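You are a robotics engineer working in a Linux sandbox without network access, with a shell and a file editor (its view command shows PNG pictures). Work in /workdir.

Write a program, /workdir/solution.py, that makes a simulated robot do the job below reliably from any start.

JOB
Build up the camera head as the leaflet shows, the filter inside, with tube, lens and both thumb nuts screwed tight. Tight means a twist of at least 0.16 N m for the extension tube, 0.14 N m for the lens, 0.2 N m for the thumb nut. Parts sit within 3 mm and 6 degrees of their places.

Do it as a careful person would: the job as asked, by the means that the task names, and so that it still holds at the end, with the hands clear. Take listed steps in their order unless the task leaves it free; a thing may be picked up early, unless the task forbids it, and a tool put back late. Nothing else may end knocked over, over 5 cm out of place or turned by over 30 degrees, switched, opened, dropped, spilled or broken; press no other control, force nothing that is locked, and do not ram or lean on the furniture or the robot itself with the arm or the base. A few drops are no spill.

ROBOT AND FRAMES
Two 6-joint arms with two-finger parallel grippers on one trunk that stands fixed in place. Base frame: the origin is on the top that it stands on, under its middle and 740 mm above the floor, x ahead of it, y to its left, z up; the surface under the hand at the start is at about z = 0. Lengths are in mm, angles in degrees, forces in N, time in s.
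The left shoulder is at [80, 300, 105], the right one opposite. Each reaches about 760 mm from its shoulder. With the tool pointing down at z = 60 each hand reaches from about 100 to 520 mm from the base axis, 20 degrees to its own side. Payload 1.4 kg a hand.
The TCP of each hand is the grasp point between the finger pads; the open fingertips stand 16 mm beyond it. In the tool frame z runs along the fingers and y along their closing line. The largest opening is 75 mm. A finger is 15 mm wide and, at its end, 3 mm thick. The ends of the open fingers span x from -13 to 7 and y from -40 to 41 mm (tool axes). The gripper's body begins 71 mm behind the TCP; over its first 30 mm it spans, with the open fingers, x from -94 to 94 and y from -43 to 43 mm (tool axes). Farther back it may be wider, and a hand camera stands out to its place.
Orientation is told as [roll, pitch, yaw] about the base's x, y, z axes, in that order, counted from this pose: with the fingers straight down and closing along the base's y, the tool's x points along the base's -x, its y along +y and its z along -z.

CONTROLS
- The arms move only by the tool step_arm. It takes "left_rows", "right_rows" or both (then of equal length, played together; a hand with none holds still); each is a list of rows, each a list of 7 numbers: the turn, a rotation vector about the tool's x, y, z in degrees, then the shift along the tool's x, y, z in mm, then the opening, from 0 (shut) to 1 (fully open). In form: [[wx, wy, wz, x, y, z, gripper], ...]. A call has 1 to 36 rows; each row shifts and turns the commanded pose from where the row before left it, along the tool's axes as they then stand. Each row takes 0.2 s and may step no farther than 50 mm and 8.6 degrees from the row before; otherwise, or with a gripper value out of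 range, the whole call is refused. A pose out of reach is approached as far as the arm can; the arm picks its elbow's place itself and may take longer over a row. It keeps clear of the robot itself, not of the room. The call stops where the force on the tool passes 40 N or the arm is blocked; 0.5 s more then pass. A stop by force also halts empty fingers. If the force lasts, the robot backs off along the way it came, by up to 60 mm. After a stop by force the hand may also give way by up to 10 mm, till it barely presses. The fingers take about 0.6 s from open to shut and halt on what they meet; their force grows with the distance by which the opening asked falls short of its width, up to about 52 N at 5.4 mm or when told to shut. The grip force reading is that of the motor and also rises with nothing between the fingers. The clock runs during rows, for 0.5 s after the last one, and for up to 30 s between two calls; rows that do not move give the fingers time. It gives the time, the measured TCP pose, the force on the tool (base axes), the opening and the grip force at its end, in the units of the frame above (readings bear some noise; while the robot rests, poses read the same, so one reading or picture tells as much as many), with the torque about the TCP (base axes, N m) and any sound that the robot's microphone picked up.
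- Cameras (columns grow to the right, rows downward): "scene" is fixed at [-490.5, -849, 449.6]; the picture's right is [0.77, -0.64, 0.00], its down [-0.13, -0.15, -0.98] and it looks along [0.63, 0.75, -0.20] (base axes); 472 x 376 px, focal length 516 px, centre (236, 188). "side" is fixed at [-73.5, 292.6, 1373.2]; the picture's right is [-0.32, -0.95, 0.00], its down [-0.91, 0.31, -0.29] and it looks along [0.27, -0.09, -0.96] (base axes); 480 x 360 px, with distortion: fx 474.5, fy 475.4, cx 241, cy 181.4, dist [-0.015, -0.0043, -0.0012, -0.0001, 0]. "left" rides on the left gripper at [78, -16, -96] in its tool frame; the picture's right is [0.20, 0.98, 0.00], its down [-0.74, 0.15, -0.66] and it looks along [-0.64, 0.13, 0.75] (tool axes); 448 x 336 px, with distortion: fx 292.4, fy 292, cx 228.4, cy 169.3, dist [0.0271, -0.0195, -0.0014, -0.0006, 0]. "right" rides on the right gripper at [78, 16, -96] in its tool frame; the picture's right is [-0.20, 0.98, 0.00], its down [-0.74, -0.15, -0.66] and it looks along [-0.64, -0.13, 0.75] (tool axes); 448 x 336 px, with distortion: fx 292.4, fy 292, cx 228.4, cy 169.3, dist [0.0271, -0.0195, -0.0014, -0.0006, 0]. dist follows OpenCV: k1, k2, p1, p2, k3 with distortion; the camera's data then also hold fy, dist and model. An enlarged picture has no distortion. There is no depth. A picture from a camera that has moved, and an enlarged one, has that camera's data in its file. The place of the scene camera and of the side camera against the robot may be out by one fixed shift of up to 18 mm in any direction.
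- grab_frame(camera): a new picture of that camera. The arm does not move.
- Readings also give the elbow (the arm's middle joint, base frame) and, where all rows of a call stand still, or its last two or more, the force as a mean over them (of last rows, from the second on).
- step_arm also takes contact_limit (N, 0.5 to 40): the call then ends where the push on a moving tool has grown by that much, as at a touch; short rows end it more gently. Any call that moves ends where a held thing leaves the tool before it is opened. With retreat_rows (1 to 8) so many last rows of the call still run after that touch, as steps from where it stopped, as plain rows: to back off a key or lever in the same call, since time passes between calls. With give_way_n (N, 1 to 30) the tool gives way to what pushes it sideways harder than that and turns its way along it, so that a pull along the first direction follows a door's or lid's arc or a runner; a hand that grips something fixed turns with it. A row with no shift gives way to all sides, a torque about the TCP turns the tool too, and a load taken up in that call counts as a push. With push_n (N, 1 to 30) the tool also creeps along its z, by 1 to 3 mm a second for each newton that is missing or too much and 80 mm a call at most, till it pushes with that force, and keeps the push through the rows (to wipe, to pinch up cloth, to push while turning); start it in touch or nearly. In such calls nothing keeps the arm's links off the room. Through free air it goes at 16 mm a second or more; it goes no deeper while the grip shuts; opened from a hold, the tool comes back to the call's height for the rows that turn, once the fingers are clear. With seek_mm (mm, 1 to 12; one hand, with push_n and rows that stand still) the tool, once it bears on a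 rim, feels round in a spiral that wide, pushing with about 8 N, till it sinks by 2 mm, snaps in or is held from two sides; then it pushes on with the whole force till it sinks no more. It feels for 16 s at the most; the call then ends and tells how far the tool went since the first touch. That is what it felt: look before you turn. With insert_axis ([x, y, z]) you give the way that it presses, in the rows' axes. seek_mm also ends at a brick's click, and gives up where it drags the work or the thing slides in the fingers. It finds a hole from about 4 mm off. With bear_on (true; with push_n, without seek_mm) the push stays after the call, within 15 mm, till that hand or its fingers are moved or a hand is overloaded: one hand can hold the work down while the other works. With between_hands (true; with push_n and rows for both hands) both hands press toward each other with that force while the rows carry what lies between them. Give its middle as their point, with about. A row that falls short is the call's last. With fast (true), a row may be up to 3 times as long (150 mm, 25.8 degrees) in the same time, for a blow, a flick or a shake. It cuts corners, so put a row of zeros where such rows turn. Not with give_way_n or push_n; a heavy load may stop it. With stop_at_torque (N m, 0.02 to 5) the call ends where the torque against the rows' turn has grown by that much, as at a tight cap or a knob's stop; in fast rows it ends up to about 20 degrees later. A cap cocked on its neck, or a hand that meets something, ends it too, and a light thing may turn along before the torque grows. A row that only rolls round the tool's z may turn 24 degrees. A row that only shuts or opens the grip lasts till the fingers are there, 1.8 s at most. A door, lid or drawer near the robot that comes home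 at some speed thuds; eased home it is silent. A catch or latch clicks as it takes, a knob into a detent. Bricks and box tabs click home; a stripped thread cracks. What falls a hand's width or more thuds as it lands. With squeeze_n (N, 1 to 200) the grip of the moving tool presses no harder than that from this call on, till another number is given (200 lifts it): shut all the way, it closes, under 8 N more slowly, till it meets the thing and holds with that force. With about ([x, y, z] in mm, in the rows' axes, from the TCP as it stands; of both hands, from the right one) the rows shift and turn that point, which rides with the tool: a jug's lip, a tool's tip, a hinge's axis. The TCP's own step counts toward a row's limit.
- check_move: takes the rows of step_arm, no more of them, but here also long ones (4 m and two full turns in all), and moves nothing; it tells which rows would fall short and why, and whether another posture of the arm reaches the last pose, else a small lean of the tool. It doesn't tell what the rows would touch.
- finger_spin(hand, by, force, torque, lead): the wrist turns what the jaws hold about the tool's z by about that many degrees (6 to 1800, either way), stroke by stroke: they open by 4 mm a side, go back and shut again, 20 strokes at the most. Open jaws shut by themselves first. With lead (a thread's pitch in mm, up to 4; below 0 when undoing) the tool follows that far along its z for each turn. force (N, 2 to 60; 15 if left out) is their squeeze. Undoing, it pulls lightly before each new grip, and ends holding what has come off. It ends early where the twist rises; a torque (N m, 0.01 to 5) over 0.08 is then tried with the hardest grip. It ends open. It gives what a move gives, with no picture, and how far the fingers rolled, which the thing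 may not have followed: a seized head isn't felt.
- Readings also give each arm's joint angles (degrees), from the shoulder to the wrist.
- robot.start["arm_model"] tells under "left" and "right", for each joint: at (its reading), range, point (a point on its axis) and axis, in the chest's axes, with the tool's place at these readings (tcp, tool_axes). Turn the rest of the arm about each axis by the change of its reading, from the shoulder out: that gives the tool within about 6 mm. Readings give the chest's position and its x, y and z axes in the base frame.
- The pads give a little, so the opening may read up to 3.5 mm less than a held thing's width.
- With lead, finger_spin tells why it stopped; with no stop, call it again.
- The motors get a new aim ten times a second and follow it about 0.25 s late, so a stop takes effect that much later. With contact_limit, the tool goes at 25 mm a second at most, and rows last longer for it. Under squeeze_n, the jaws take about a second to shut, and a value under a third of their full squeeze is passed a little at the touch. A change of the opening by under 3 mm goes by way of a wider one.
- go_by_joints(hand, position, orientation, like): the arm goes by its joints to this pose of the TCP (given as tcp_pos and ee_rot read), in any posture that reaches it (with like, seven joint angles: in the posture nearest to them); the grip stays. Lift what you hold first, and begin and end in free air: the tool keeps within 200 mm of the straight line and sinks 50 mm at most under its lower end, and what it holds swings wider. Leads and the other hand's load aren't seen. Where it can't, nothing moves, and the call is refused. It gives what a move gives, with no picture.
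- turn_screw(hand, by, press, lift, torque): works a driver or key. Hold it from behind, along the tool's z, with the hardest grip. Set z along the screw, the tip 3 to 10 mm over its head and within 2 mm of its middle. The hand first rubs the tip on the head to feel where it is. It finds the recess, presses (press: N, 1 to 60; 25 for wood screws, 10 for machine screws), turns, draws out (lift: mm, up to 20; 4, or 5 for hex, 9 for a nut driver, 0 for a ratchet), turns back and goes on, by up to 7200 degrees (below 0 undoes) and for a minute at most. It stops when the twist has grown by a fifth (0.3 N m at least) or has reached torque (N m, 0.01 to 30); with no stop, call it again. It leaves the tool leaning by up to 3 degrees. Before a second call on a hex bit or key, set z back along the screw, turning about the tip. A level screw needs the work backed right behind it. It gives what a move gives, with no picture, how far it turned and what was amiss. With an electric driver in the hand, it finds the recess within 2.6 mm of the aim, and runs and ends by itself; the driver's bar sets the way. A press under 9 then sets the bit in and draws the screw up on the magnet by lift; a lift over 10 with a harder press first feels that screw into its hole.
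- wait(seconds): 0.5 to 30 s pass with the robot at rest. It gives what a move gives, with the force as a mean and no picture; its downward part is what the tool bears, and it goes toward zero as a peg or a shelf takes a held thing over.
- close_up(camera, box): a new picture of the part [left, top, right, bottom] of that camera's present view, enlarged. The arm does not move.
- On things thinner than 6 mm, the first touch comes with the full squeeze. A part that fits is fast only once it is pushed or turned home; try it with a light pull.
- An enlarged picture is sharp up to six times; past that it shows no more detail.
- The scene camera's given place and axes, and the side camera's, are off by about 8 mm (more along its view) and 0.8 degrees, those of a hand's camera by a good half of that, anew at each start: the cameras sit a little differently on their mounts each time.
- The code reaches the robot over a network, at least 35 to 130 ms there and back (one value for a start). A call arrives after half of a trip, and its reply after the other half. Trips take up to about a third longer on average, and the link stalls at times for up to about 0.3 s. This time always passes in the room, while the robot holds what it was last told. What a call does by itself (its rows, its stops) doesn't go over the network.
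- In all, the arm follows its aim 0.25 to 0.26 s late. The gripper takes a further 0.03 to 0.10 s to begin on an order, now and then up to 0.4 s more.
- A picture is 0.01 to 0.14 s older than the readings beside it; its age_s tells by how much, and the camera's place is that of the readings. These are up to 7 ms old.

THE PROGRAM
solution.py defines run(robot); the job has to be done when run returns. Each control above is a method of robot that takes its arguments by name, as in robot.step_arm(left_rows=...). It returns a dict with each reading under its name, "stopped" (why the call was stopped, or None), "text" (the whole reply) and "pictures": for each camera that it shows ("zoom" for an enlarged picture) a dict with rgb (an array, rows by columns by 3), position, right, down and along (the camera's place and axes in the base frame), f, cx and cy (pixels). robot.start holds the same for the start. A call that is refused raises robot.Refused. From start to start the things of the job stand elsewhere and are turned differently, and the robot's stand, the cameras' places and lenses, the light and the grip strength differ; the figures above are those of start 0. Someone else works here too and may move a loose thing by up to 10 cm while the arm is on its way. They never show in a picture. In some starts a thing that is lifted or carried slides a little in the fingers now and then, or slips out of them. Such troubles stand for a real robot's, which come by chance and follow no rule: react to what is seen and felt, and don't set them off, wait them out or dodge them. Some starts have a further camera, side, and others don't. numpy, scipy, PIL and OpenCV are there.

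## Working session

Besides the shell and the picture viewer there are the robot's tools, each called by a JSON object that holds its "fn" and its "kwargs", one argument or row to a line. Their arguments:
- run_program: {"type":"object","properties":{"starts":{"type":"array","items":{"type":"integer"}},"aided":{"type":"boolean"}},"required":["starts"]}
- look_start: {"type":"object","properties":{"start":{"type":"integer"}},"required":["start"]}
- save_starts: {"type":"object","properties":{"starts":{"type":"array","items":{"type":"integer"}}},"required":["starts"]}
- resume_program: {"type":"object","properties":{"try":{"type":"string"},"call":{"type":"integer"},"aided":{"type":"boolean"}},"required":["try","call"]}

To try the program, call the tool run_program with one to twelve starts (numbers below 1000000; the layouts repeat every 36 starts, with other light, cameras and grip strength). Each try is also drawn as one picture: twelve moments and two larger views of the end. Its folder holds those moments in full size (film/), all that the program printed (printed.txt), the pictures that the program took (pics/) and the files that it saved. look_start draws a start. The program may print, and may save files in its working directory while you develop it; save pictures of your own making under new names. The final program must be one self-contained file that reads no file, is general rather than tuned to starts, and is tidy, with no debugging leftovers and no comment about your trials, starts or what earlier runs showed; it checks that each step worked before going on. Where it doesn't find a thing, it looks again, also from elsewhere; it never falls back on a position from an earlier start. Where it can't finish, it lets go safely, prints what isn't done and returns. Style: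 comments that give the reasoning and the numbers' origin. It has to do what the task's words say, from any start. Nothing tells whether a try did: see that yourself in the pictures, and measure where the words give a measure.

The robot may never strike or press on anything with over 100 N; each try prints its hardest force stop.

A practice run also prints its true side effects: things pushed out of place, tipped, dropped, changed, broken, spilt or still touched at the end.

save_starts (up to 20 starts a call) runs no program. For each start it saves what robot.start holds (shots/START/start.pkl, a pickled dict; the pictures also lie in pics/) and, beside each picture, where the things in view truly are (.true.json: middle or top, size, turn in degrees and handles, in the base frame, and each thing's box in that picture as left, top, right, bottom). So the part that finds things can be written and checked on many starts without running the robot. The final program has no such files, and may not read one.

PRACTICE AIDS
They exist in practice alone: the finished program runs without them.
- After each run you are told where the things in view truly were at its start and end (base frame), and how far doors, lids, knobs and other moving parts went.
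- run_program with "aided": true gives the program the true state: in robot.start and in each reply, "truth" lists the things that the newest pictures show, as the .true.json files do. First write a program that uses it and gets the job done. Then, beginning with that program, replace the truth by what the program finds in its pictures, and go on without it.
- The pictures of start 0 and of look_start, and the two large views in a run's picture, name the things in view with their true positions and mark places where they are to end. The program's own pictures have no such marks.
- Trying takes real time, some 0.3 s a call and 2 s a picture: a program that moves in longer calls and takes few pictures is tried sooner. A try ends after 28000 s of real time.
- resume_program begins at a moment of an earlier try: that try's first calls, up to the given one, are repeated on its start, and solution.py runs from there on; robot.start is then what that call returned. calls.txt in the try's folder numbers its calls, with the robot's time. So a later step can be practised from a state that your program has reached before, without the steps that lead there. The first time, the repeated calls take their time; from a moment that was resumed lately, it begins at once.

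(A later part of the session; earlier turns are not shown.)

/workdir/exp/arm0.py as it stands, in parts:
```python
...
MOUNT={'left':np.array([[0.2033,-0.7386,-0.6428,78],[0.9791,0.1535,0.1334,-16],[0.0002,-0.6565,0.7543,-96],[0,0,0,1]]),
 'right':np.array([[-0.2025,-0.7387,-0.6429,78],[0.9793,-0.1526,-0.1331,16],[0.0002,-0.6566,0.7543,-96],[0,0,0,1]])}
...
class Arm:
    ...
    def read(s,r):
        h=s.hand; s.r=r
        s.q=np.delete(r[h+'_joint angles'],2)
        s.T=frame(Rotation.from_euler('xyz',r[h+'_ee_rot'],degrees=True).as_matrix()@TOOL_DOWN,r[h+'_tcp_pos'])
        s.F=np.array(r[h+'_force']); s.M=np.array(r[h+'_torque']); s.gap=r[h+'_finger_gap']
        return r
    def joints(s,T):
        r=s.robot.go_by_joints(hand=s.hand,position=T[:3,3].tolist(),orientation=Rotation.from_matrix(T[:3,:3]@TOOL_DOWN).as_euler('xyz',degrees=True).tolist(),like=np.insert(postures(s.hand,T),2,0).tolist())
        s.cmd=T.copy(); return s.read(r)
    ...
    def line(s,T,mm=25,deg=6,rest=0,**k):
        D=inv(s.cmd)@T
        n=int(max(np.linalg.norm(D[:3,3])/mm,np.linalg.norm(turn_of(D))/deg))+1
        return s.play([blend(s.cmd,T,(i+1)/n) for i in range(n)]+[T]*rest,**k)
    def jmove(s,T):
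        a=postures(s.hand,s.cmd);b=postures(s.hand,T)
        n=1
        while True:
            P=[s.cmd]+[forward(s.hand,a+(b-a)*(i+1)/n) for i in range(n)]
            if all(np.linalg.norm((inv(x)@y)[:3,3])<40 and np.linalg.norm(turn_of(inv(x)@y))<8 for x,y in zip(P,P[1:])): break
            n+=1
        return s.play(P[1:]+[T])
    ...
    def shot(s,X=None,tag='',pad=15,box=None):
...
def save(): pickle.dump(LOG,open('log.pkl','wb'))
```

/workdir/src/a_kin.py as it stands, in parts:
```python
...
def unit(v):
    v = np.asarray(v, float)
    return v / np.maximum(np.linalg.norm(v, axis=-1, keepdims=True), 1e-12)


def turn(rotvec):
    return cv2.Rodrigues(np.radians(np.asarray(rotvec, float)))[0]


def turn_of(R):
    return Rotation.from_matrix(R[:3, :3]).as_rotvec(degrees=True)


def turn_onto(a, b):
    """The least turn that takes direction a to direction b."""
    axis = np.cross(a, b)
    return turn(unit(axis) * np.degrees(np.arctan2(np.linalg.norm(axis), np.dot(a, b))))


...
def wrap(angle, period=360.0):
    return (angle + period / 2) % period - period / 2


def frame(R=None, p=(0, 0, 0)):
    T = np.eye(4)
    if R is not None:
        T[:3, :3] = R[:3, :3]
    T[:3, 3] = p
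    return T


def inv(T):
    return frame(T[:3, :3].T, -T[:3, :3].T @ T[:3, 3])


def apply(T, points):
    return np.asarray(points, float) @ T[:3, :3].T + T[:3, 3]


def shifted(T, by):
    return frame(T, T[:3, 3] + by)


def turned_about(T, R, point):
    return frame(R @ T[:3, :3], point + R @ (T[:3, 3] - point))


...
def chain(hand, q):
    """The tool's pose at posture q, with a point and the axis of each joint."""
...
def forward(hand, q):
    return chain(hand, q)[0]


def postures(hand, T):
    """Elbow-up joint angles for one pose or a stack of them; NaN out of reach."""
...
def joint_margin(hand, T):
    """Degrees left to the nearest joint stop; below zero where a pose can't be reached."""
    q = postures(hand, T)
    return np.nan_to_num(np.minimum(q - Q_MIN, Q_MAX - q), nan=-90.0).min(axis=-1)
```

```bash
cd /workdir; cat > dv.py <<'E'
import sys; sys.path.insert(0,'/workdir/src')
import pickle,json,glob,os,time
import numpy as np, cv2
np.set_printoptions(precision=2,suppress=True,linewidth=200)
def show(ims,out='v/a.png',cols=3,scale=1.0,labels=None):
    ims=[np.ascontiguousarray(i) for i in ims]
    ims=[cv2.cvtColor(i,cv2.COLOR_GRAY2RGB) if i.ndim==2 else i for i in ims]
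    if scale!=1: ims=[cv2.resize(i,None,fx=scale,fy=scale,interpolation=cv2.INTER_CUBIC if scale>1 else cv2.INTER_AREA) for i in ims]
    h=max(i.shape[0] for i in ims);w=max(i.shape[1] for i in ims)
    cols=min(cols,len(ims));rows=(len(ims)+cols-1)//cols
    W=np.zeros((h*rows,w*cols,3),np.uint8)
    for k,i in enumerate(ims):
        y,x=h*(k//cols),w*(k%cols)
        W[y:y+i.shape[0],x:x+i.shape[1]]=i
        cv2.putText(W,str(labels[k] if labels else k),(x+2,y+12),0,0.42,(255,255,0),1,cv2.LINE_AA)
    cv2.imwrite(out,W[...,::-1])
def load(run): return pickle.load(open(f'/workdir/runs/{run}/log.pkl','rb'))
E
python3 -c "
from dv import *
L=load('005_start0')
idx=[0,1,7,10,14,18,22,26,30,34,50,60]
show([L[i]['pic']['rgb'] for i in idx],cols=4,labels=idx)
print([(i,round(l['pic']['f'])) for i,l in enumerate(L)])
"
```

```text
[(0, 292), (1, 580), (2, 292), (3, 580), (4, 292), (5, 580), (6, 292), (7, 580), (8, 608), (9, 506), (10, 636), (11, 567), (12, 459), (13, 653), (14, 566), (15, 599), (16, 510), (17, 645), (18, 593), (19, 569), (20, 524), (21, 574), (22, 592), (23, 508), (24, 651), (25, 590), (26, 621), (27, 617), (28, 533), (29, 586), (30, 567), (31, 553), (32, 577), (33, 546), (34, 560), (35, 489), (36, 540), (37, 563), (38, 292), (39, 580), (40, 292), (41, 580), (42, 292), (43, 580), (44, 292), (45, 580), (46, 724), (47, 774), (48, 588), (49, 721), (50, 699), (51, 601), (52, 628), (53, 576), (54, 599), (55, 608), (56, 512), (57, 616), (58, 599), (59, 544), (60, 589), (61, 573), (62, 649), (63, 721), (64, 714), (65, 611), (66, 662), (67, 627), (68, 623), (69, 505), (70, 564), (71, 590), (72, 512), (73, 575), (74, 583), (75, 591)]
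```

View /workdir/v/a.png

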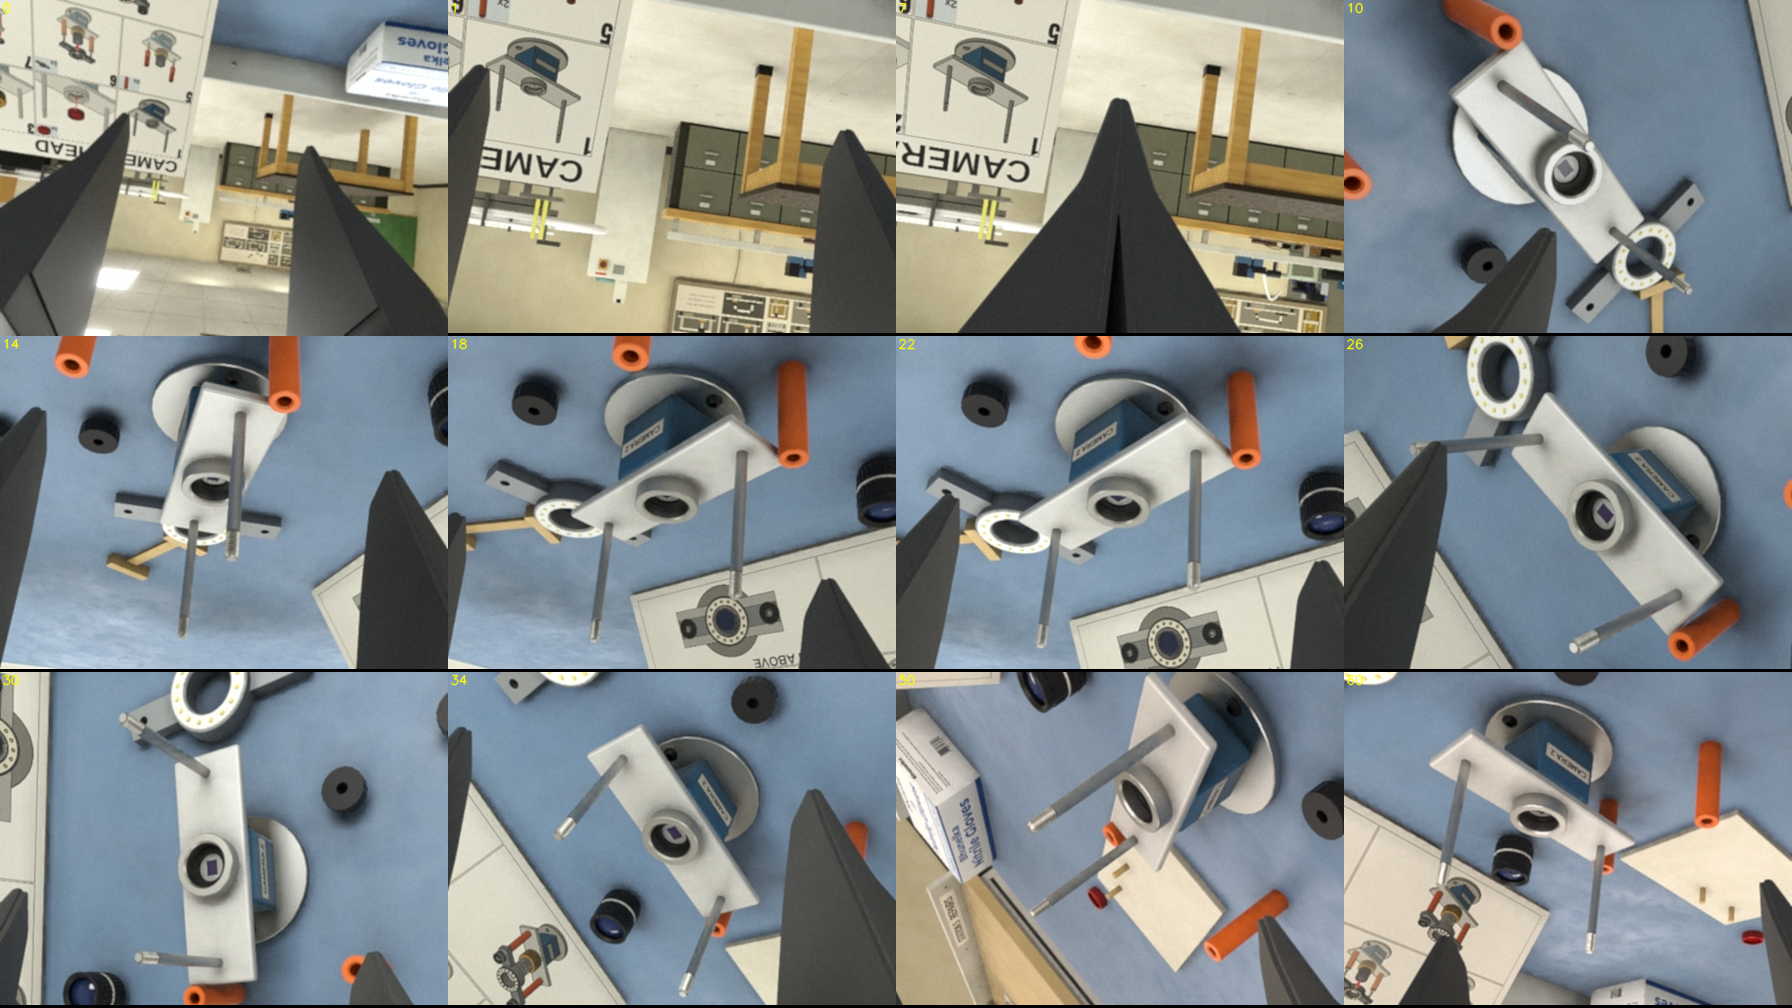

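```bash
cd /workdir; cat > exp/e2.py <<'E'
def run(robot):
    B=np.array([372,98,0.])
    things=[('mount',B+[0,0,50],22),('stud',B+[0,55,120],10),('filter',[424,453,5],15),('spacer',[289,167,28],30),('spacertop',[289,167,54],10),('tube',[182,167,9],24),('lens',[492,167,19],26),('nut',[233,32,8],15),('ring',[384,-29,8],34),('ringall',[384,-29,8],66)]
    rng=np.random.default_rng(1)
    hand='left'
    A=Arm(robot,hand)
    home=forward(hand,[0,-15,90,60,90,0])
    A.joints(home)
    for name,c,rad in things:
        c=np.array(c,float)
        for lo,hi in ((0,22),(30,42),(50,68)):
            best=None
            for k in range(30000):
                th=np.radians(rng.uniform(lo,hi));az=rng.uniform(0,2*np.pi);d=rng.uniform(150,330)
                v=np.array([np.sin(th)*np.cos(az),np.sin(th)*np.sin(az),np.cos(th)])
                if (c+v*d)[2]<170: continue
                R=turn_onto(unit([0,-0.25,1]),-v)@turn(unit([0,-0.25,1])*rng.uniform(0,360))
                T=frame(R,c+v*d)@inv(MOUNT[hand])
                if joint_margin(hand,T)<3 or T[2,3]<160 or T[0,3]>470 or T[0,3]<130: continue
                W=chain(hand,postures(hand,T))[1][-1]
                if W[0]>460 or W[2]<220 or W[0]<130: continue
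                if best is None or d<best[0]: best=(d,T)
                if k>6000: break
            if best is None: print('none',name,lo); continue
            A.jmove(best[1]); A.line(A.cmd,rest=2)
            A.shot(tag='full')
            X=c+rad*np.vstack([(A.T@MOUNT[hand])[:3,:2].T,-(A.T@MOUNT[hand])[:3,:2].T])
            A.shot(X,name,pad=16)
    A.jmove(home)
    save()
E
cat src/a_kin.py exp/arm0.py exp/e2.py > solution.py
```

```text
(no output)
```

{"fn": "run_program", "kwargs": {
  "starts": [0],
  "aided": true
}}

```text
start 0: the program ran to its end; ended at 148 s after 106 calls; force stops 0; side effects: none; picture: runs/006_start0/film.png
truly, at the start (base frame, mm): red filter middle [424.0, 453.0, 5.0], turned 92.0 degrees; ring light middle [384.0, -29.0, 8.0], turned 4.0 degrees; spacer middle [386.0, 175.0, 28.0], turned -169.0 degrees; spacer middle [289.0, 167.0, 28.0], turned -17.0 degrees; extension tube middle [182.0, 167.0, 9.0], turned -65.0 degrees; lens middle [492.0, 167.0, 19.0], turned 1.0 degrees; thumb nut middle [233.0, 32.0, 8.0], turned 79.0 degrees; thumb nut middle [300.0, 58.0, 8.0], turned 128.0 degrees; optics board middle [370.0, 320.0, 11.0], turned -90.0 degrees; light rest middle [361.0, -108.0, 6.0], turned -120.0 degrees; leaflet middle [646.0, 62.0, 133.0], turned -97.0 degrees
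truly, at the end (base frame, mm): red filter middle [424.0, 453.0, 5.0], turned 92.0 degrees; ring light middle [384.0, -29.0, 8.0], turned 4.0 degrees; spacer middle [386.0, 175.0, 28.0], turned -169.0 degrees; spacer middle [289.0, 167.0, 28.0], turned -17.0 degrees; extension tube middle [182.0, 167.0, 9.0], turned -65.0 degrees; lens middle [492.0, 167.0, 19.0], turned 1.0 degrees; thumb nut middle [233.0, 32.0, 8.0], turned 79.0 degrees; thumb nut middle [300.0, 58.0, 8.0], turned 128.0 degrees; light rest middle [361.0, -108.0, 6.0], turned -120.0 degrees; optics board middle [370.0, 320.0, 11.0], turned -90.0 degrees; leaflet middle [646.0, 62.0, 133.0], turned -97.0 degrees
none filter 50
none tube 30
none tube 50
none ring 50
```

```bash
cd /workdir; python3 -c "
from dv import *
L=load('006_start0')
idx=[i for i,l in enumerate(L) if l['tag'] not in ('full','ringall','spacer')]
print([(i,L[i]['tag']) for i in idx])
show([L[i]['pic']['rgb'][::-1,::-1][10:320,50:400] for i in idx],cols=6,labels=idx,scale=0.9)
"
```

```text
[(1, 'mount'), (3, 'mount'), (5, 'mount'), (7, 'stud'), (9, 'stud'), (11, 'stud'), (13, 'filter'), (15, 'filter'), (23, 'spacertop'), (25, 'spacertop'), (27, 'spacertop'), (29, 'tube'), (31, 'lens'), (33, 'lens'), (35, 'lens'), (37, 'nut'), (39, 'nut'), (41, 'nut'), (43, 'ring'), (45, 'ring')]
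```

View /workdir/v/a.png

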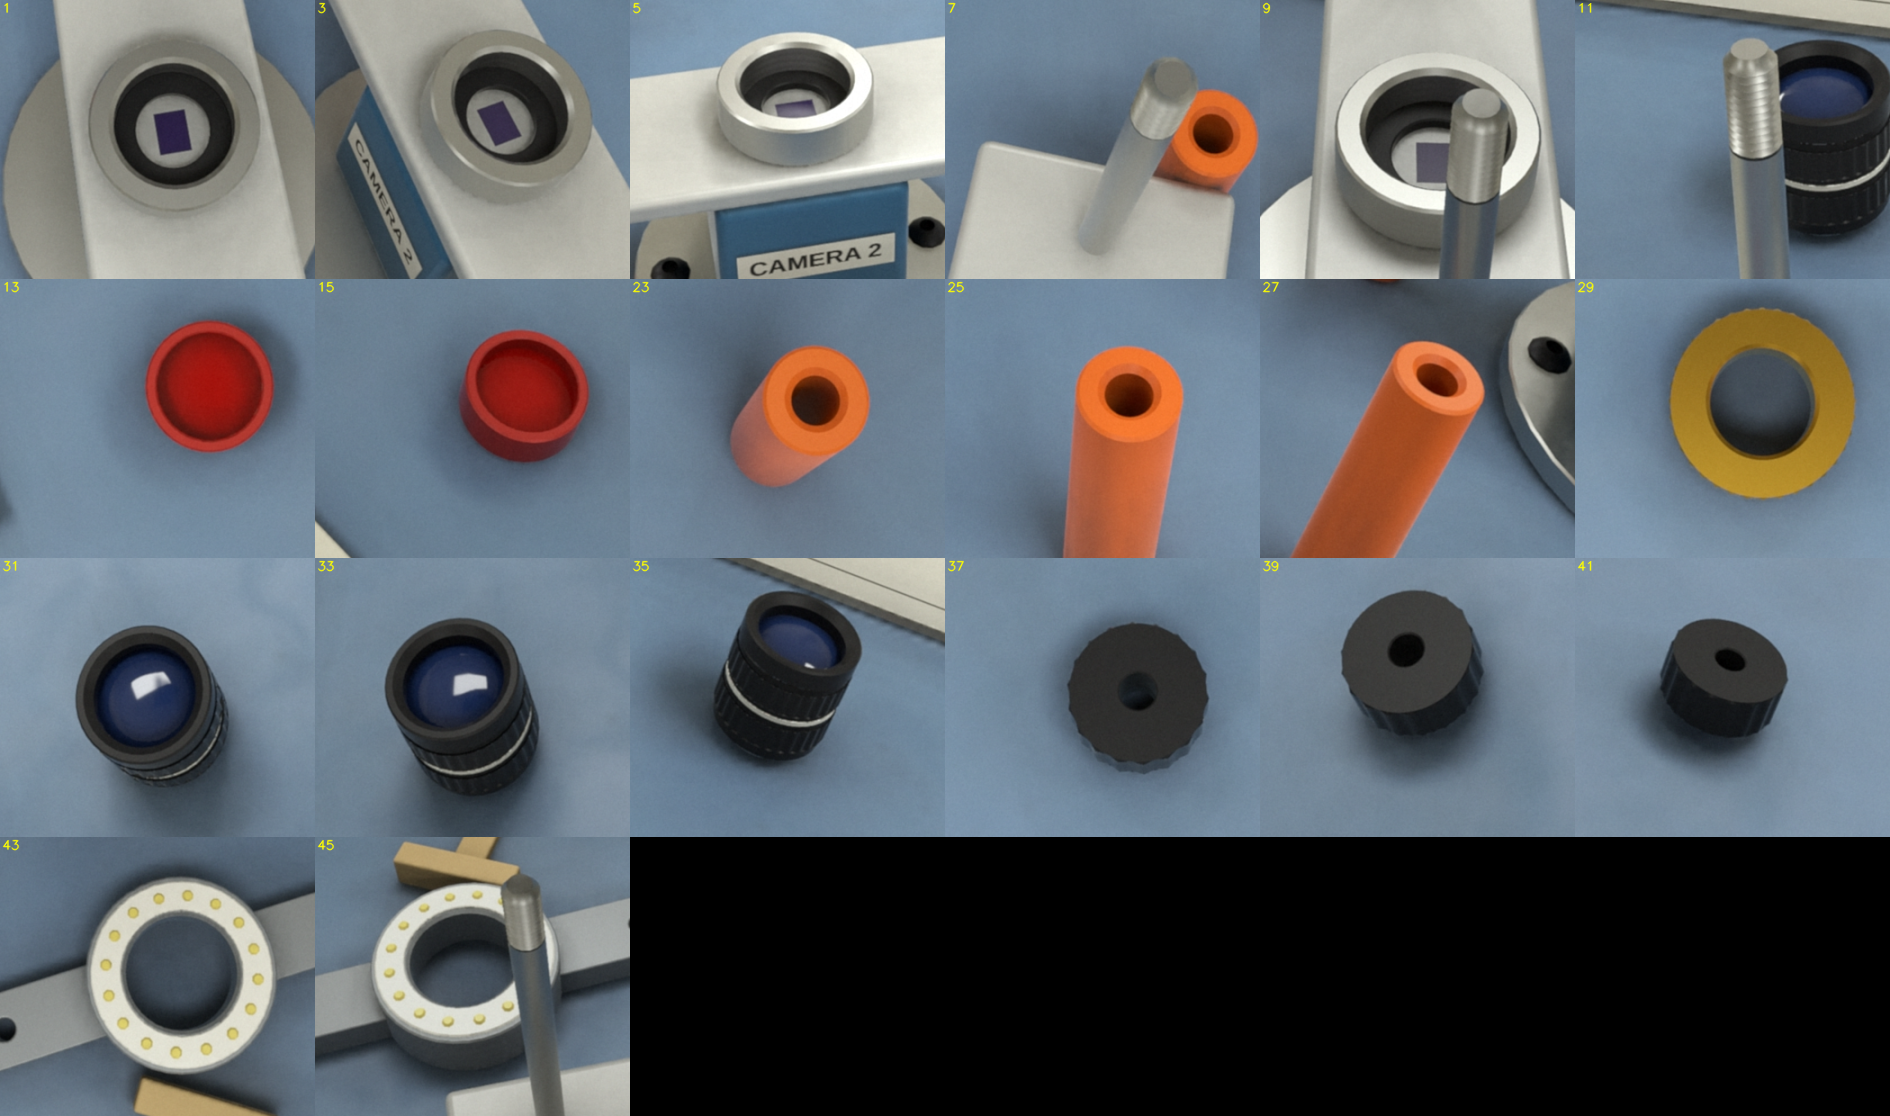

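```bash
cd /workdir; cat > src/b_edges.py <<'E'
from a_kin import *  #DEV
from functools import cached_property


# ----------------------------------------------------------------------------
# Measuring poses in pictures: the edges of a known shape are projected and
# drawn onto the edges that the picture shows.
# ----------------------------------------------------------------------------
EDGE_BINS = 12
FAINT_EDGE, CLEAR_EDGE = 2.5, 9.0   # grey levels a pixel; grain stays under the first


class Picture:
    """An undistorted picture. Points are given in the camera's frame."""

    def __init__(self, data):
        self.rgb = np.ascontiguousarray(data["rgb"], dtype=np.uint8)
        self.f = float(data["f"])
        self.centre = np.array([data["cx"], data["cy"]]) - 0.5
        self.size = np.array(self.rgb.shape[1::-1])

    def project(self, points):
        return points[..., :2] / np.maximum(points[..., 2:], 1.0) * self.f + self.centre

    def ray(self, pixels):
        xy = (np.asarray(pixels, float) - self.centre) / self.f
        return unit(np.concatenate([xy, np.ones(xy.shape[:-1] + (1,))], axis=-1))

    def contains(self, pixels, border=3):
        return ((pixels >= border) & (pixels <= self.size - 1 - border)).all(axis=-1)

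    @cached_property
    def smooth(self):
        return cv2.GaussianBlur(self.rgb.astype(np.float32), (0, 0), 0.8)

    @cached_property
    def edge_distances(self):
        """For each direction, how far every pixel is from an edge that runs that way."""
        gx = cv2.Sobel(self.smooth, cv2.CV_32F, 1, 0)
        gy = cv2.Sobel(self.smooth, cv2.CV_32F, 0, 1)
        edges = cv2.Canny(gx.astype(np.int16), gy.astype(np.int16), 16, 32, L2gradient=True) > 0
        way = np.arctan2(2 * (gx * gy).sum(2), (gx * gx - gy * gy).sum(2)) * EDGE_BINS / (2 * np.pi)
        return np.array([cv2.distanceTransform((~(edges & (abs(wrap(way - k, EDGE_BINS)) < 1.1))).astype(np.uint8),
                                               cv2.DIST_L2, 3).clip(0, 99) for k in range(EDGE_BINS)])

    def colours(self, pixels):
        grid = pixels.reshape(len(pixels), -1, 2).astype(np.float32)
        found = cv2.remap(self.smooth, grid, None, cv2.INTER_LINEAR, borderMode=cv2.BORDER_REPLICATE)
        return found.reshape(pixels.shape[:-1] + (3,))

    def nearest_edges(self, pixels, normals, reach):
        """Along each normal: the offset of the likeliest edge, and how clear it is (0 to 1)."""
        steps = np.arange(-np.ceil(2 * reach) - 2, np.ceil(2 * reach) + 2.1)
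        line = pixels[:, None] + steps[:, None] * normals[:, None]
        along = 1.5 * (normals[:, ::-1] * [1, -1])[:, None]
        before, here, after = self.colours(line - along), self.colours(line), self.colours(line + along)
        mean = (before + here + after) / 3
        slope = np.linalg.norm(mean[:, 2:] - mean[:, :-2], axis=2) / 2
        crossing = np.linalg.norm(after - before, axis=2)[:, 2:-2] / 3
        a, b, c = slope[:, :-2], slope[:, 1:-1], slope[:, 2:]
        peak = (b >= a) & (b > c) & (b > FAINT_EDGE) & (crossing < 0.5 * b + 1)
        offset = steps[2:-2] + 0.5 * (a - c) / np.minimum(a - 2 * b + c, -1e-6) * peak
        best = np.argmax(peak * np.sqrt(np.minimum(b, 40)) * np.exp(-0.5 * (offset / reach) ** 2), axis=1)
        pick = np.arange(len(pixels)), best
        return offset[pick], peak[pick] * np.minimum(b[pick] / CLEAR_EDGE, 1)


class Shape:
    """A rigid thing with z up.

    rounds: (x, y, bore radius, radius, z0, z1) and blocks: (x0, y0, z0, x1, y1, z1)
    are its body, which hides things. circles: (x, y, radius, z), sides: (x, y,
    radius, z0, z1) for the outline of a cylinder, and lines: (from, to) are its edges.
    """

    def __init__(self, rounds=(), blocks=(), circles=(), sides=(), lines=()):
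        self.rounds, self.blocks = list(rounds), list(blocks)
        self.circles, self.sides, self.lines = list(circles), list(sides), list(lines)

    def edges(self, eye, step):
        """Points about step apart on the edges in sight from eye, with their directions."""
        points, ways = [], []
        for x, y, r, z in self.circles:
            a = np.linspace(0, 2 * np.pi, max(10, int(2 * np.pi * r / step)), endpoint=False)
            points.append(np.c_[x + r * np.cos(a), y + r * np.sin(a), z + 0 * a])
            ways.append(np.c_[-np.sin(a), np.cos(a), 0 * a])
        lines = list(self.lines)
        for x, y, r, z0, z1 in self.sides:
            away = np.hypot(eye[0] - x, eye[1] - y)
            for sign in (-1, 1) if away > 1.05 * r else ():
                a = np.arctan2(eye[1] - y, eye[0] - x) + sign * np.arccos(r / away)
                lines.append([(x + r * np.cos(a), y + r * np.sin(a), z) for z in (z0, z1)])
        for a, b in np.array(lines, float):
            n = max(2, int(np.linalg.norm(np.cross(b - a, unit(eye - a))) / step))
            points.append(a + (np.arange(n)[:, None] + 0.5) / n * (b - a))
            ways.append(np.tile(unit(b - a), (n, 1)))
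        points, ways = np.vstack(points), np.vstack(ways)
        seen = ~self.hides(points, eye)
        return points[seen], ways[seen]

    def hides(self, points, eye, grow=-0.25):
        """Whether the body, grown by that many mm, lies between each point and the eye."""
        d = eye - points
        d = np.where(abs(d) < 1e-9, 1e-9, d)
        hidden = np.zeros(len(points), bool)
        flat = (d[:, :2] ** 2).sum(1)
        for x, y, bore, r, z0, z1 in self.rounds:
            t0, t1 = (z0 - grow - points[:, 2]) / d[:, 2], (z1 + grow - points[:, 2]) / d[:, 2]
            t0, t1 = np.maximum(np.minimum(t0, t1), 0), np.minimum(np.maximum(t0, t1), 1)
            p = points[:, :2] - (x, y)
            closest = np.clip(-(p * d[:, :2]).sum(1) / flat, t0, t1)
            r0, r1, least = (np.hypot(*(p + t[:, None] * d[:, :2]).T) for t in (t0, t1, closest))
            hidden |= (t1 > t0) & (least < r + grow) & (np.maximum(r0, r1) > bore - grow)
        for block in np.array(self.blocks, float):
            t0, t1 = (block[:3] - grow - points) / d, (block[3:] + grow - points) / d
            hidden |= np.maximum(np.minimum(t0, t1).max(1), 0) < np.minimum(np.maximum(t0, t1).min(1), 1)
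        return hidden


def outline(shape, pose, picture, hidden=None, spacing=5.0):
    """The visible edge points of a shape at pose: in the camera's frame, as pixels, and their normals."""
    points, ways = shape.edges(inv(pose)[:3, 3], spacing * np.linalg.norm(pose[:3, 3]) / picture.f)
    points, ways = apply(pose, points), ways @ pose[:3, :3].T
    pixels = picture.project(points)
    keep = picture.contains(pixels) & (points[:, 2] > 20)
    if hidden is not None:
        keep &= ~hidden(points)
    along = unit(picture.project(points + 0.01 * ways) - pixels)
    return points[keep], pixels[keep], (along[:, ::-1] * [1, -1])[keep]


def nudged(pose, step):
    """pose turned about its own origin by step[:3] and shifted by step[3:], both in the outer axes."""
    return frame(turn(step[:3]) @ pose[:3, :3], pose[:3, 3] + step[3:])


def difference(pose, other):
    return np.r_[turn_of(pose[:3, :3] @ other[:3, :3].T), pose[:3, 3] - other[:3, 3]]


class Fit:
    """A measured pose in a camera's frame, its information matrix, and the share of edges that matched."""

    def __init__(self, pose, information, score, count):
        self.pose, self.information, self.score, self.count = pose, information, score, count


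def refine(shape, picture, pose, hidden=None, prior=None, reaches=(5, 4, 3, 2, 1.5, 1.2, 1.2)):
    """Gauss-Newton on the edge offsets. prior is (pose, information) of what was known before."""
    expected, belief = prior or (pose, np.diag([0.01] * 3 + [0.002] * 3))
    for reach in reaches:
        points, pixels, normals = outline(shape, pose, picture, hidden)
        if len(points) < 12:
            return Fit(pose, np.zeros((6, 6)), 0.0, len(points))
        offset, clear = picture.nearest_edges(pixels, normals, reach)
        pull = np.c_[normals, -(normals * points[:, :2]).sum(1) / points[:, 2]] * picture.f / points[:, 2:]
        J = np.c_[np.radians(np.cross(points - pose[:3, 3], pull)), pull]
        step, strayed = np.zeros(6), difference(pose, expected)
        for _ in range(4):
            weight = clear / (1 + ((offset - J @ step) / (0.8 * reach)) ** 2) ** 2
            information = J.T @ (J * weight[:, None]) / reach ** 2
            step = np.linalg.solve(information + belief, J.T @ (weight * offset) / reach ** 2 - belief @ strayed)
        pose = nudged(pose, step)
    score = np.mean(np.sqrt(clear) * np.exp(-0.5 * ((offset - J @ step) / 1.3) ** 2))
    return Fit(pose, information, score, len(points))


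def search(shape, picture, guesses, reach, hidden=None, prior=None, tries=4, slack=3.0):
    """Slides each guess up to reach pixels over the picture and refines the best matches."""
    near = np.exp(-0.5 * (picture.edge_distances[:, ::2, ::2] / slack) ** 2)
    near -= 0.7 * np.array([cv2.blur(layer, (21, 21)) for layer in near])   # print and clutter match anything
    n = int(reach / 2) + 1
    near = np.pad(near, ((0, 0), (n, n + 1), (n, n + 1)))
    found = []
    for pose in guesses:
        points, pixels, normals = outline(shape, pose, picture, hidden, spacing=7.0)
        if len(points) < 10:
            continue
        bins = np.round(np.arctan2(normals[:, 1], normals[:, 0]) * EDGE_BINS / np.pi).astype(int) % EDGE_BINS
        votes = np.zeros((2 * n + 1, 2 * n + 1), np.float32)
        for k, (u, v) in zip(bins, np.round(pixels / 2).astype(int)):
            votes += near[k, v:v + 2 * n + 1, u:u + 2 * n + 1]
        middle = pixels.mean(0)
        for _ in range(2):
            _, best, _, at = cv2.minMaxLoc(votes)
            swing = turn_onto(picture.ray(middle), picture.ray(middle + 2 * (np.array(at) - n)))
            found.append((best / len(points), frame(swing) @ pose))
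            cv2.circle(votes, at, 4, -1e3, -1)
    found.sort(key=lambda item: -item[0])
    fits = [refine(shape, picture, pose, hidden, prior) for _, pose in found[:tries]]
    return max(fits, key=lambda fit: fit.score, default=Fit(guesses[0], np.zeros((6, 6)), 0.0, 0))
E
cat > cal_base.py <<'E'
from dv import *
from b_edges import *
exec(open('exp/arm0.py').read().split('LOG=')[0])
def base(d):
    L,W,zt,zb,S,rs,zs,rt,ztip,rm,zm,rb,zbore,rf,zf,zth,rm2=d
    c=[(L,W),(L,-W),(-L,-W),(-L,W)]
    lines=[[(*c[i-1],z),(*c[i],z)] for i in range(4) for z in (zt,zb)]
    return Shape(rounds=[(s*S,0,0,rs,zt,zs) for s in(-1,1)]+[(0,0,rb,rm,zt,zm),(0,0,0,rf,0,zf)],blocks=[(-L,-W,zb,L,W,zt),(-22,-17,zf,22,17,zb)],
      circles=[(s*S,0,rt,ztip) for s in(-1,1)]+[(s*S,0,rs,zth) for s in(-1,1)]+[(0,0,rm,zm),(0,0,rb,zbore),(0,0,rf,zf),(0,0,rm2,zt)],sides=[(s*S,0,rs,zt+2,zs) for s in(-1,1)],lines=lines)
def draw(pic,shape,pose,hidden=None,img=None,col=(0,255,0)):
    img=pic.rgb.copy() if img is None else img
    _,px,_=outline(shape,pose,pic,hidden,spacing=4)
    for u,v in np.round(px).astype(int): img[v,u]=col
    return img
if __name__=='__main__':
    d=[67,21,46,42,55,3,122,1.8,124,17.5,56,12.2,55,40,4,112,17.5]
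    sh=base(d)
    L=load('005_start0'); B=frame(turn([0,0,90]),[372,98,0])
    ims=[]
    for i in (10,14,18,26,30,34):
        l=L[i];pic=Picture(l['pic']);g=inv(l['T']@MOUNT[l['hand']])@B
        c=apply(g,[0,0,60])
        G=[shifted(turned_about(g,turn(unit(c)*a),c),c*s) for a in (-6,-3,0,3,6) for s in (-.08,-.04,0,.04,.08)]
        t=time.time();f=search(sh,pic,G,70);print(i,f.score,f.count,time.time()-t,difference(B@inv(f.pose),B@inv(g)))
        ims.append(draw(pic,sh,f.pose))
    show(ims,scale=1.4)
E
python3 cal_base.py
```

```text
10 0.7554494999729692 315 0.14017677307128906 [  0.83  -0.21  -2.11  10.6  -17.75 -15.99]
14 0.6426346954715744 323 0.13480925559997559 [ -2.23  -0.67  -2.13  13.43 -15.53 -26.72]
18 0.7507368807232541 345 0.1381394863128662 [ -1.33  -0.66  -3.03  24.77  -8.24 -25.32]
26 0.7140190505288913 370 0.14049291610717773 [ -1.65  -0.93  -2.12   8.62   0.61 -22.51]
30 0.7421698602369071 314 0.1300523281097412 [ -1.11  -1.17  -2.24   2.08  -0.86 -23.22]
34 0.794145495522277 324 0.13251495361328125 [  1.05   0.96  -2.03   7.72   7.13 -26.51]
```

View /workdir/v/a.png

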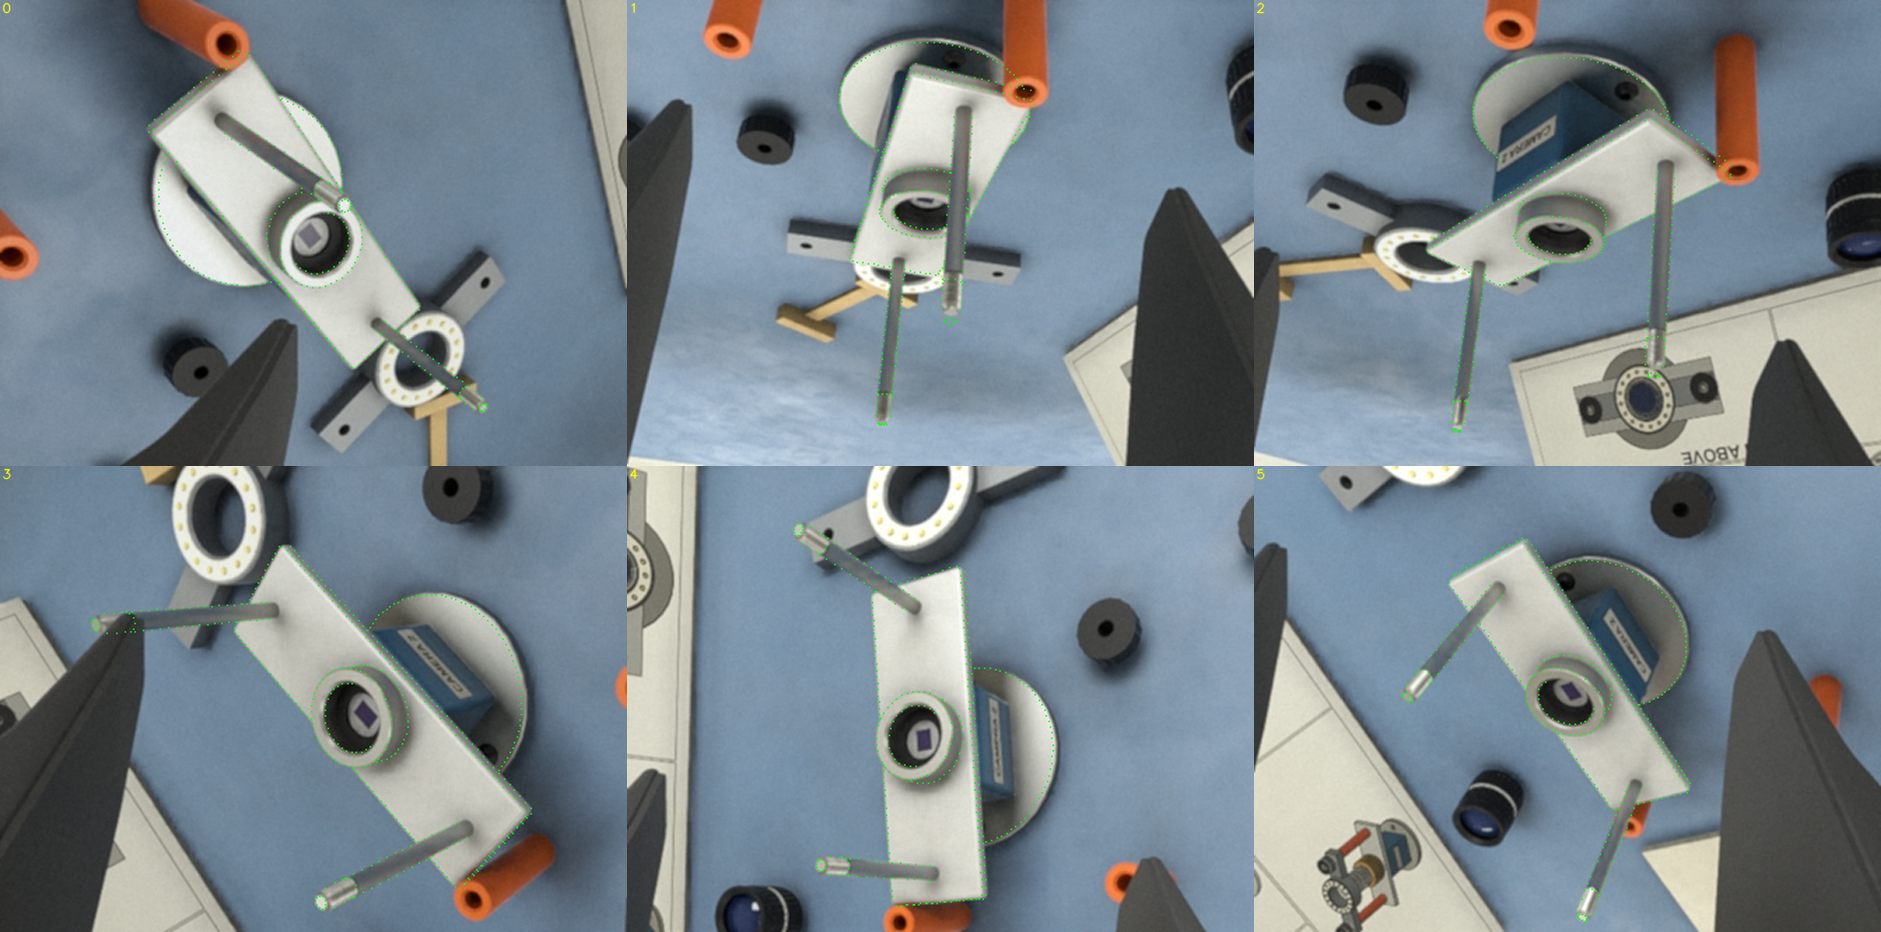

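```bash
cd /workdir; cat > caldim.py <<'E'
from dv import *
from b_edges import *
from scipy.spatial import cKDTree
def calibrate(build,d,pics,poses,fixed=(),reaches=(4,3,3,2,2,1.5,1.2,1.2),priors=None,hiddens=None,damp=1.0,verbose=True):
    d=np.array(d,float);poses=list(poses)
    for reach in reaches:
        sh=build(d); alt=[build(d+0.003*e) for e in np.eye(len(d))]
        H=np.eye(len(d))*damp;g=np.zeros(len(d));sc=[]
        for k,pic in enumerate(pics):
            hid=hiddens[k] if hiddens else None
            pr=priors[k] if priors else None
            f=refine(sh,pic,poses[k],hid,pr,reaches=(reach,reach));pose=poses[k]=f.pose;sc.append(f.score)
            points,px,nr=outline(sh,pose,pic,hid)
            off,cl=pic.nearest_edges(px,nr,reach)
            pull=np.c_[nr,-(nr*points[:,:2]).sum(1)/points[:,2]]*pic.f/points[:,2:]
            J=np.c_[np.radians(np.cross(points-pose[:3,3],pull)),pull]
            D=[]
            for a in alt:
                p2,_,_=outline(a,pose,pic,hid)
                dist,j=cKDTree(p2).query(points)
                D.append(((p2[j]-points)*pull).sum(1)/0.003*(dist<0.02))
            D=np.array(D).T
            w=cl/(1+(off/(0.8*reach))**2)**2/reach**2
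            A=J.T@(J*w[:,None])+np.eye(6)*1e-3+(pr[1] if pr else 0);Bm=J.T@(D*w[:,None])
            gp=J.T@(w*off)-(pr[1]@difference(pose,pr[0]) if pr else 0)
            H+=D.T@(D*w[:,None])-Bm.T@np.linalg.solve(A,Bm); g+=D.T@(w*off)-Bm.T@np.linalg.solve(A,gp)
        for i in fixed: H[i,i]+=1e9
        d=d+np.linalg.solve(H,g)
    if verbose: print('score',np.mean(sc).round(3),np.min(sc).round(3),'\n dims',d.round(2).tolist(),'\n sd',np.sqrt(np.diag(np.linalg.inv(H))))
    return d,poses,sc
E
cat > t2.py <<'E'
from cal_base import *
from caldim import *
d=[67,21,46,42,55,3,121,1.8,123,17.5,56,12.2,55,41,4,112,17.5]
sh=base(d);B=frame(turn([0,0,90]),[372,98,0])
pics=[];poses=[];meta=[]
for run in ('005_start0','005_start36','005_start72'):
  for l in load(run):
    if l['tag']!='base': continue
    pic=Picture(l['pic']);g=inv(l['T']@MOUNT[l['hand']])@B
    c=apply(g,[0,0,60])
    G=[shifted(turned_about(g,turn(unit(c)*a),c),c*s) for a in (-6,-3,0,3,6) for s in (-.12,-.08,-.04,0,.04,.08)]
    f=search(sh,pic,G,70); del pic.edge_distances
    pics.append(pic);poses.append(f.pose);meta.append(dict(run=run,**{k:v for k,v in l.items() if k!='pic'},C=frame(np.array([l['pic'][k] for k in('right','down','along')]).T,l['pic']['position'])))
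d,poses,sc=calibrate(base,d,pics,poses,fixed=(4,2),reaches=(5,4,4,3,3,2,2,1.5,1.2,1.2))
print(np.sort(sc)[:10])
sh=base(d)
for m,p,pic in zip(meta,poses,pics):
    f=refine(sh,pic,p); m.update(pose=f.pose,info=f.information,score=f.score)
pickle.dump(meta,open('cal1.pkl','wb'))
E
time python3 t2.py
```

```text
score 0.862 0.731 
 dims [66.57, 21.36, 46.0, 41.98, 55.0, 2.89, 121.0, 1.8, 125.19, 17.53, 56.42, 12.63, 55.49, 41.18, 0.55, 112.89, 16.6] 
 sd [0.02 0.01 0.   0.02 0.   0.01 1.   0.02 0.05 0.01 0.02 0.02 0.03 0.02 0.03 0.05 1.  ]
[0.73 0.73 0.75 0.78 0.78 0.78 0.79 0.79 0.8  0.8 ]
real	1m20.088s
user	1m19.433s
sys	0m0.922s
```

```bash
cd /workdir; cat > t3.py <<'E'
from cal_base import *
from scipy.optimize import least_squares
M=pickle.load(open('cal1.pkl','rb'))
def grav(hand,q):
    T,P,A=chain(hand,q)
    # masses: upper arm, forearm, wrist, wrist2, gripper
    ms=[(1,1.4,(P[1]+P[2])/2),(2,0.95,(P[2]+P[3])/2+[0,0,0]),(3,0.45,(P[3]*.2+P[4]*.8)),(4,0.35,P[4]+T[:3,2]*35),(5,0.7,P[4]+T[:3,2]*85+T[:3,0]*15)]
    tau=np.zeros(6)
    for j in range(6):
        for k,m,c in ms:
            if k>=j: tau[j]+=np.cross(c-P[j],[0,0,-9.81*m])@A[j]/1000
    return tau
for m in M: m['tau']=grav(m['hand'],m['q']); m['qq']=postures(m['hand'],m['T']); m['lag']=postures(m['hand'],m['cmd'])-m['qq']
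print([ (inv(m['T'])@m['C'])[:3,3] for m in M[:4]])
for run in ('005_start0','005_start36','005_start72'):
  for hand in ('left','right'):
    D=[m for m in M if m['run']==run and m['hand']==hand]
    for a,b in zip([D[0]]+D,D): b['dir']=np.clip((b['qq']-a['qq'])/1,-1,1)
    def res(x,mode,raw=False):
        out=[]
        B=frame(turn([0,0,90+x[3]]),np.array([372,98,0])+x[:3])
        for m in D:
            q=m['qq']+x[5:11]
            if mode>=1: q=q+x[17:23]*m['tau']
            if mode>=2: q=q+x[23:29]*np.tanh(m['tau']/0.1)
            if mode>=3: q=q+x[29:35]*m['dir']
            C=forward(hand,q)@MOUNT[hand]@frame(turn(x[11:14]),x[14:17])
            P=frame(m['pose'],m['pose'][:3,3]*(1+x[4]/100))
            O=frame(None,[0,0,70])
            out.append(difference(inv(C)@B@O,P@O))
        if raw: return np.array(out)
        return np.r_[(np.array(out)/[.1,.1,.1,.4,.4,.5]).ravel(),x[11:14]/0.5,x[14:17]/4,x[5:11]/3,x[:5]/30,x[17:]/3]
    for mode in (0,1,2,3):
        s=least_squares(res,np.zeros(35),args=(mode,));x=s.x
        print(run,hand,mode,'rms',res(x,mode,True).std(0))
        if mode==3: print('   B',x[:5],'off',x[5:11],'cam',x[11:17],'\n   flex',x[17:23],'play',x[23:29],'dir',x[29:])
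E
time python3 t3.py
```

```text
[array([ 78.4 , -15.39, -97.66]), array([ 78.16, -15.08, -97.05]), array([ 77.19, -14.98, -96.31]), array([ 77.31, -15.73, -96.07])]
005_start0 left 0 rms [0.2  0.18 0.12 0.63 0.72 0.56]
005_start0 left 1 rms [0.19 0.15 0.11 0.56 0.71 0.55]
005_start0 left 2 rms [0.18 0.15 0.1  0.53 0.72 0.55]
005_start0 left 3 rms [0.17 0.14 0.09 0.44 0.6  0.46]
   B [-5.58  0.22  3.7  -0.74  1.58] off [-0.19  0.04 -0.41  0.73 -1.54 -2.65] cam [ 0.62  0.31  0.22  2.89  0.48 11.62] 
   flex [-0.    0.    0.17  0.08 -0.09 -1.41] play [-0.    0.04 -0.41  0.06  0.13  0.06] dir [-0.1  -0.04 -0.06 -0.06 -0.03 -0.24]
005_start0 right 0 rms [0.21 0.15 0.17 0.55 1.09 0.65]
005_start0 right 1 rms [0.16 0.15 0.14 0.57 1.   0.68]
005_start0 right 2 rms [0.14 0.15 0.13 0.6  0.96 0.69]
005_start0 right 3 rms [0.12 0.09 0.08 0.47 0.57 0.54]
   B [11.9  11.74 -1.63  1.1   1.61] off [ 0.18  0.12 -0.34 -2.61 -1.8   2.02] cam [ 0.11 -0.24 -0.26  2.25 -4.17 -5.03] 
   flex [-0.    0.03  0.07  0.2   0.4   0.54] play [ 0.    0.12 -0.34 -1.4   0.15 -0.19] dir [-0.15 -0.    0.06 -0.02 -0.04 -0.21]
005_start36 left 0 rms [0.21 0.17 0.13 0.56 0.73 0.51]
005_start36 left 1 rms [0.2  0.13 0.12 0.49 0.71 0.51]
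005_start36 left 2 rms [0.19 0.14 0.11 0.48 0.7  0.5 ]
005_start36 left 3 rms [0.17 0.14 0.09 0.44 0.58 0.38]
   B [-5.27 -0.06  3.88 -0.78  1.5 ] off [-0.2   0.07 -0.5   0.76 -1.55 -3.45] cam [ 0.1  -0.31 -0.03 -1.98 -5.38 -2.15] 
   flex [-0.    0.    0.18  0.12 -0.08 -0.97] play [-0.    0.07 -0.5   0.08  0.12  0.03] dir [-0.09 -0.05 -0.05 -0.04 -0.01 -0.06]
005_start36 right 0 rms [0.2  0.15 0.17 0.57 1.11 0.68]
005_start36 right 1 rms [0.16 0.15 0.13 0.58 1.01 0.66]
005_start36 right 2 rms [0.14 0.16 0.12 0.61 0.95 0.66]
005_start36 right 3 rms [0.11 0.1  0.07 0.49 0.58 0.55]
   B [11.61 11.26 -0.82  1.09  1.42] off [ 0.18  0.07 -0.38 -2.65 -1.78  1.41] cam [-0.05 -0.16 -0.02 -1.66 -0.26 -3.67] 
   flex [-0.    0.03  0.1   0.18  0.34  0.76] play [ 0.    0.07 -0.38 -1.36  0.18 -0.27] dir [-0.13  0.01  0.06 -0.01 -0.02 -0.22]
005_start72 left 0 rms [0.21 0.18 0.12 0.65 0.79 0.52]
005_start72 left 1 rms [0.2  0.15 0.11 0.58 0.76 0.53]
005_start72 left 2 rms [0.18 0.15 0.11 0.55 0.76 0.53]
005_start72 left 3 rms [0.17 0.15 0.09 0.43 0.6  0.38]
   B [-4.81 -0.28  3.53 -0.77  1.64] off [-0.19  0.11 -0.58  0.78 -1.55 -2.3 ] cam [ 0.62  0.02  0.17 -1.79  2.08  4.51] 
   flex [-0.   -0.    0.19  0.12 -0.1  -0.59] play [ 0.    0.11 -0.58  0.02  0.15  0.01] dir [-0.11 -0.05 -0.05 -0.04  0.01 -0.25]
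005_start72 right 0 rms [0.2  0.14 0.18 0.57 1.12 0.68]
005_start72 right 1 rms [0.16 0.15 0.14 0.57 1.03 0.7 ]
005_start72 right 2 rms [0.14 0.15 0.14 0.62 0.96 0.69]
005_start72 right 3 rms [0.11 0.1  0.08 0.49 0.51 0.53]
   B [11.72 11.55 -1.22  1.12  1.46] off [ 0.17  0.12 -0.26 -2.54 -1.8   2.09] cam [ 0.53 -0.09  0.25 -5.86  0.44 -4.81] 
   flex [-0.    0.03  0.05  0.17  0.25  0.59] play [-0.    0.12 -0.26 -1.52  0.18 -0.17] dir [-0.17 -0.01  0.05 -0.01 -0.06 -0.11]
real	0m33.724s
user	0m31.286s
sys	0m0.224s
```

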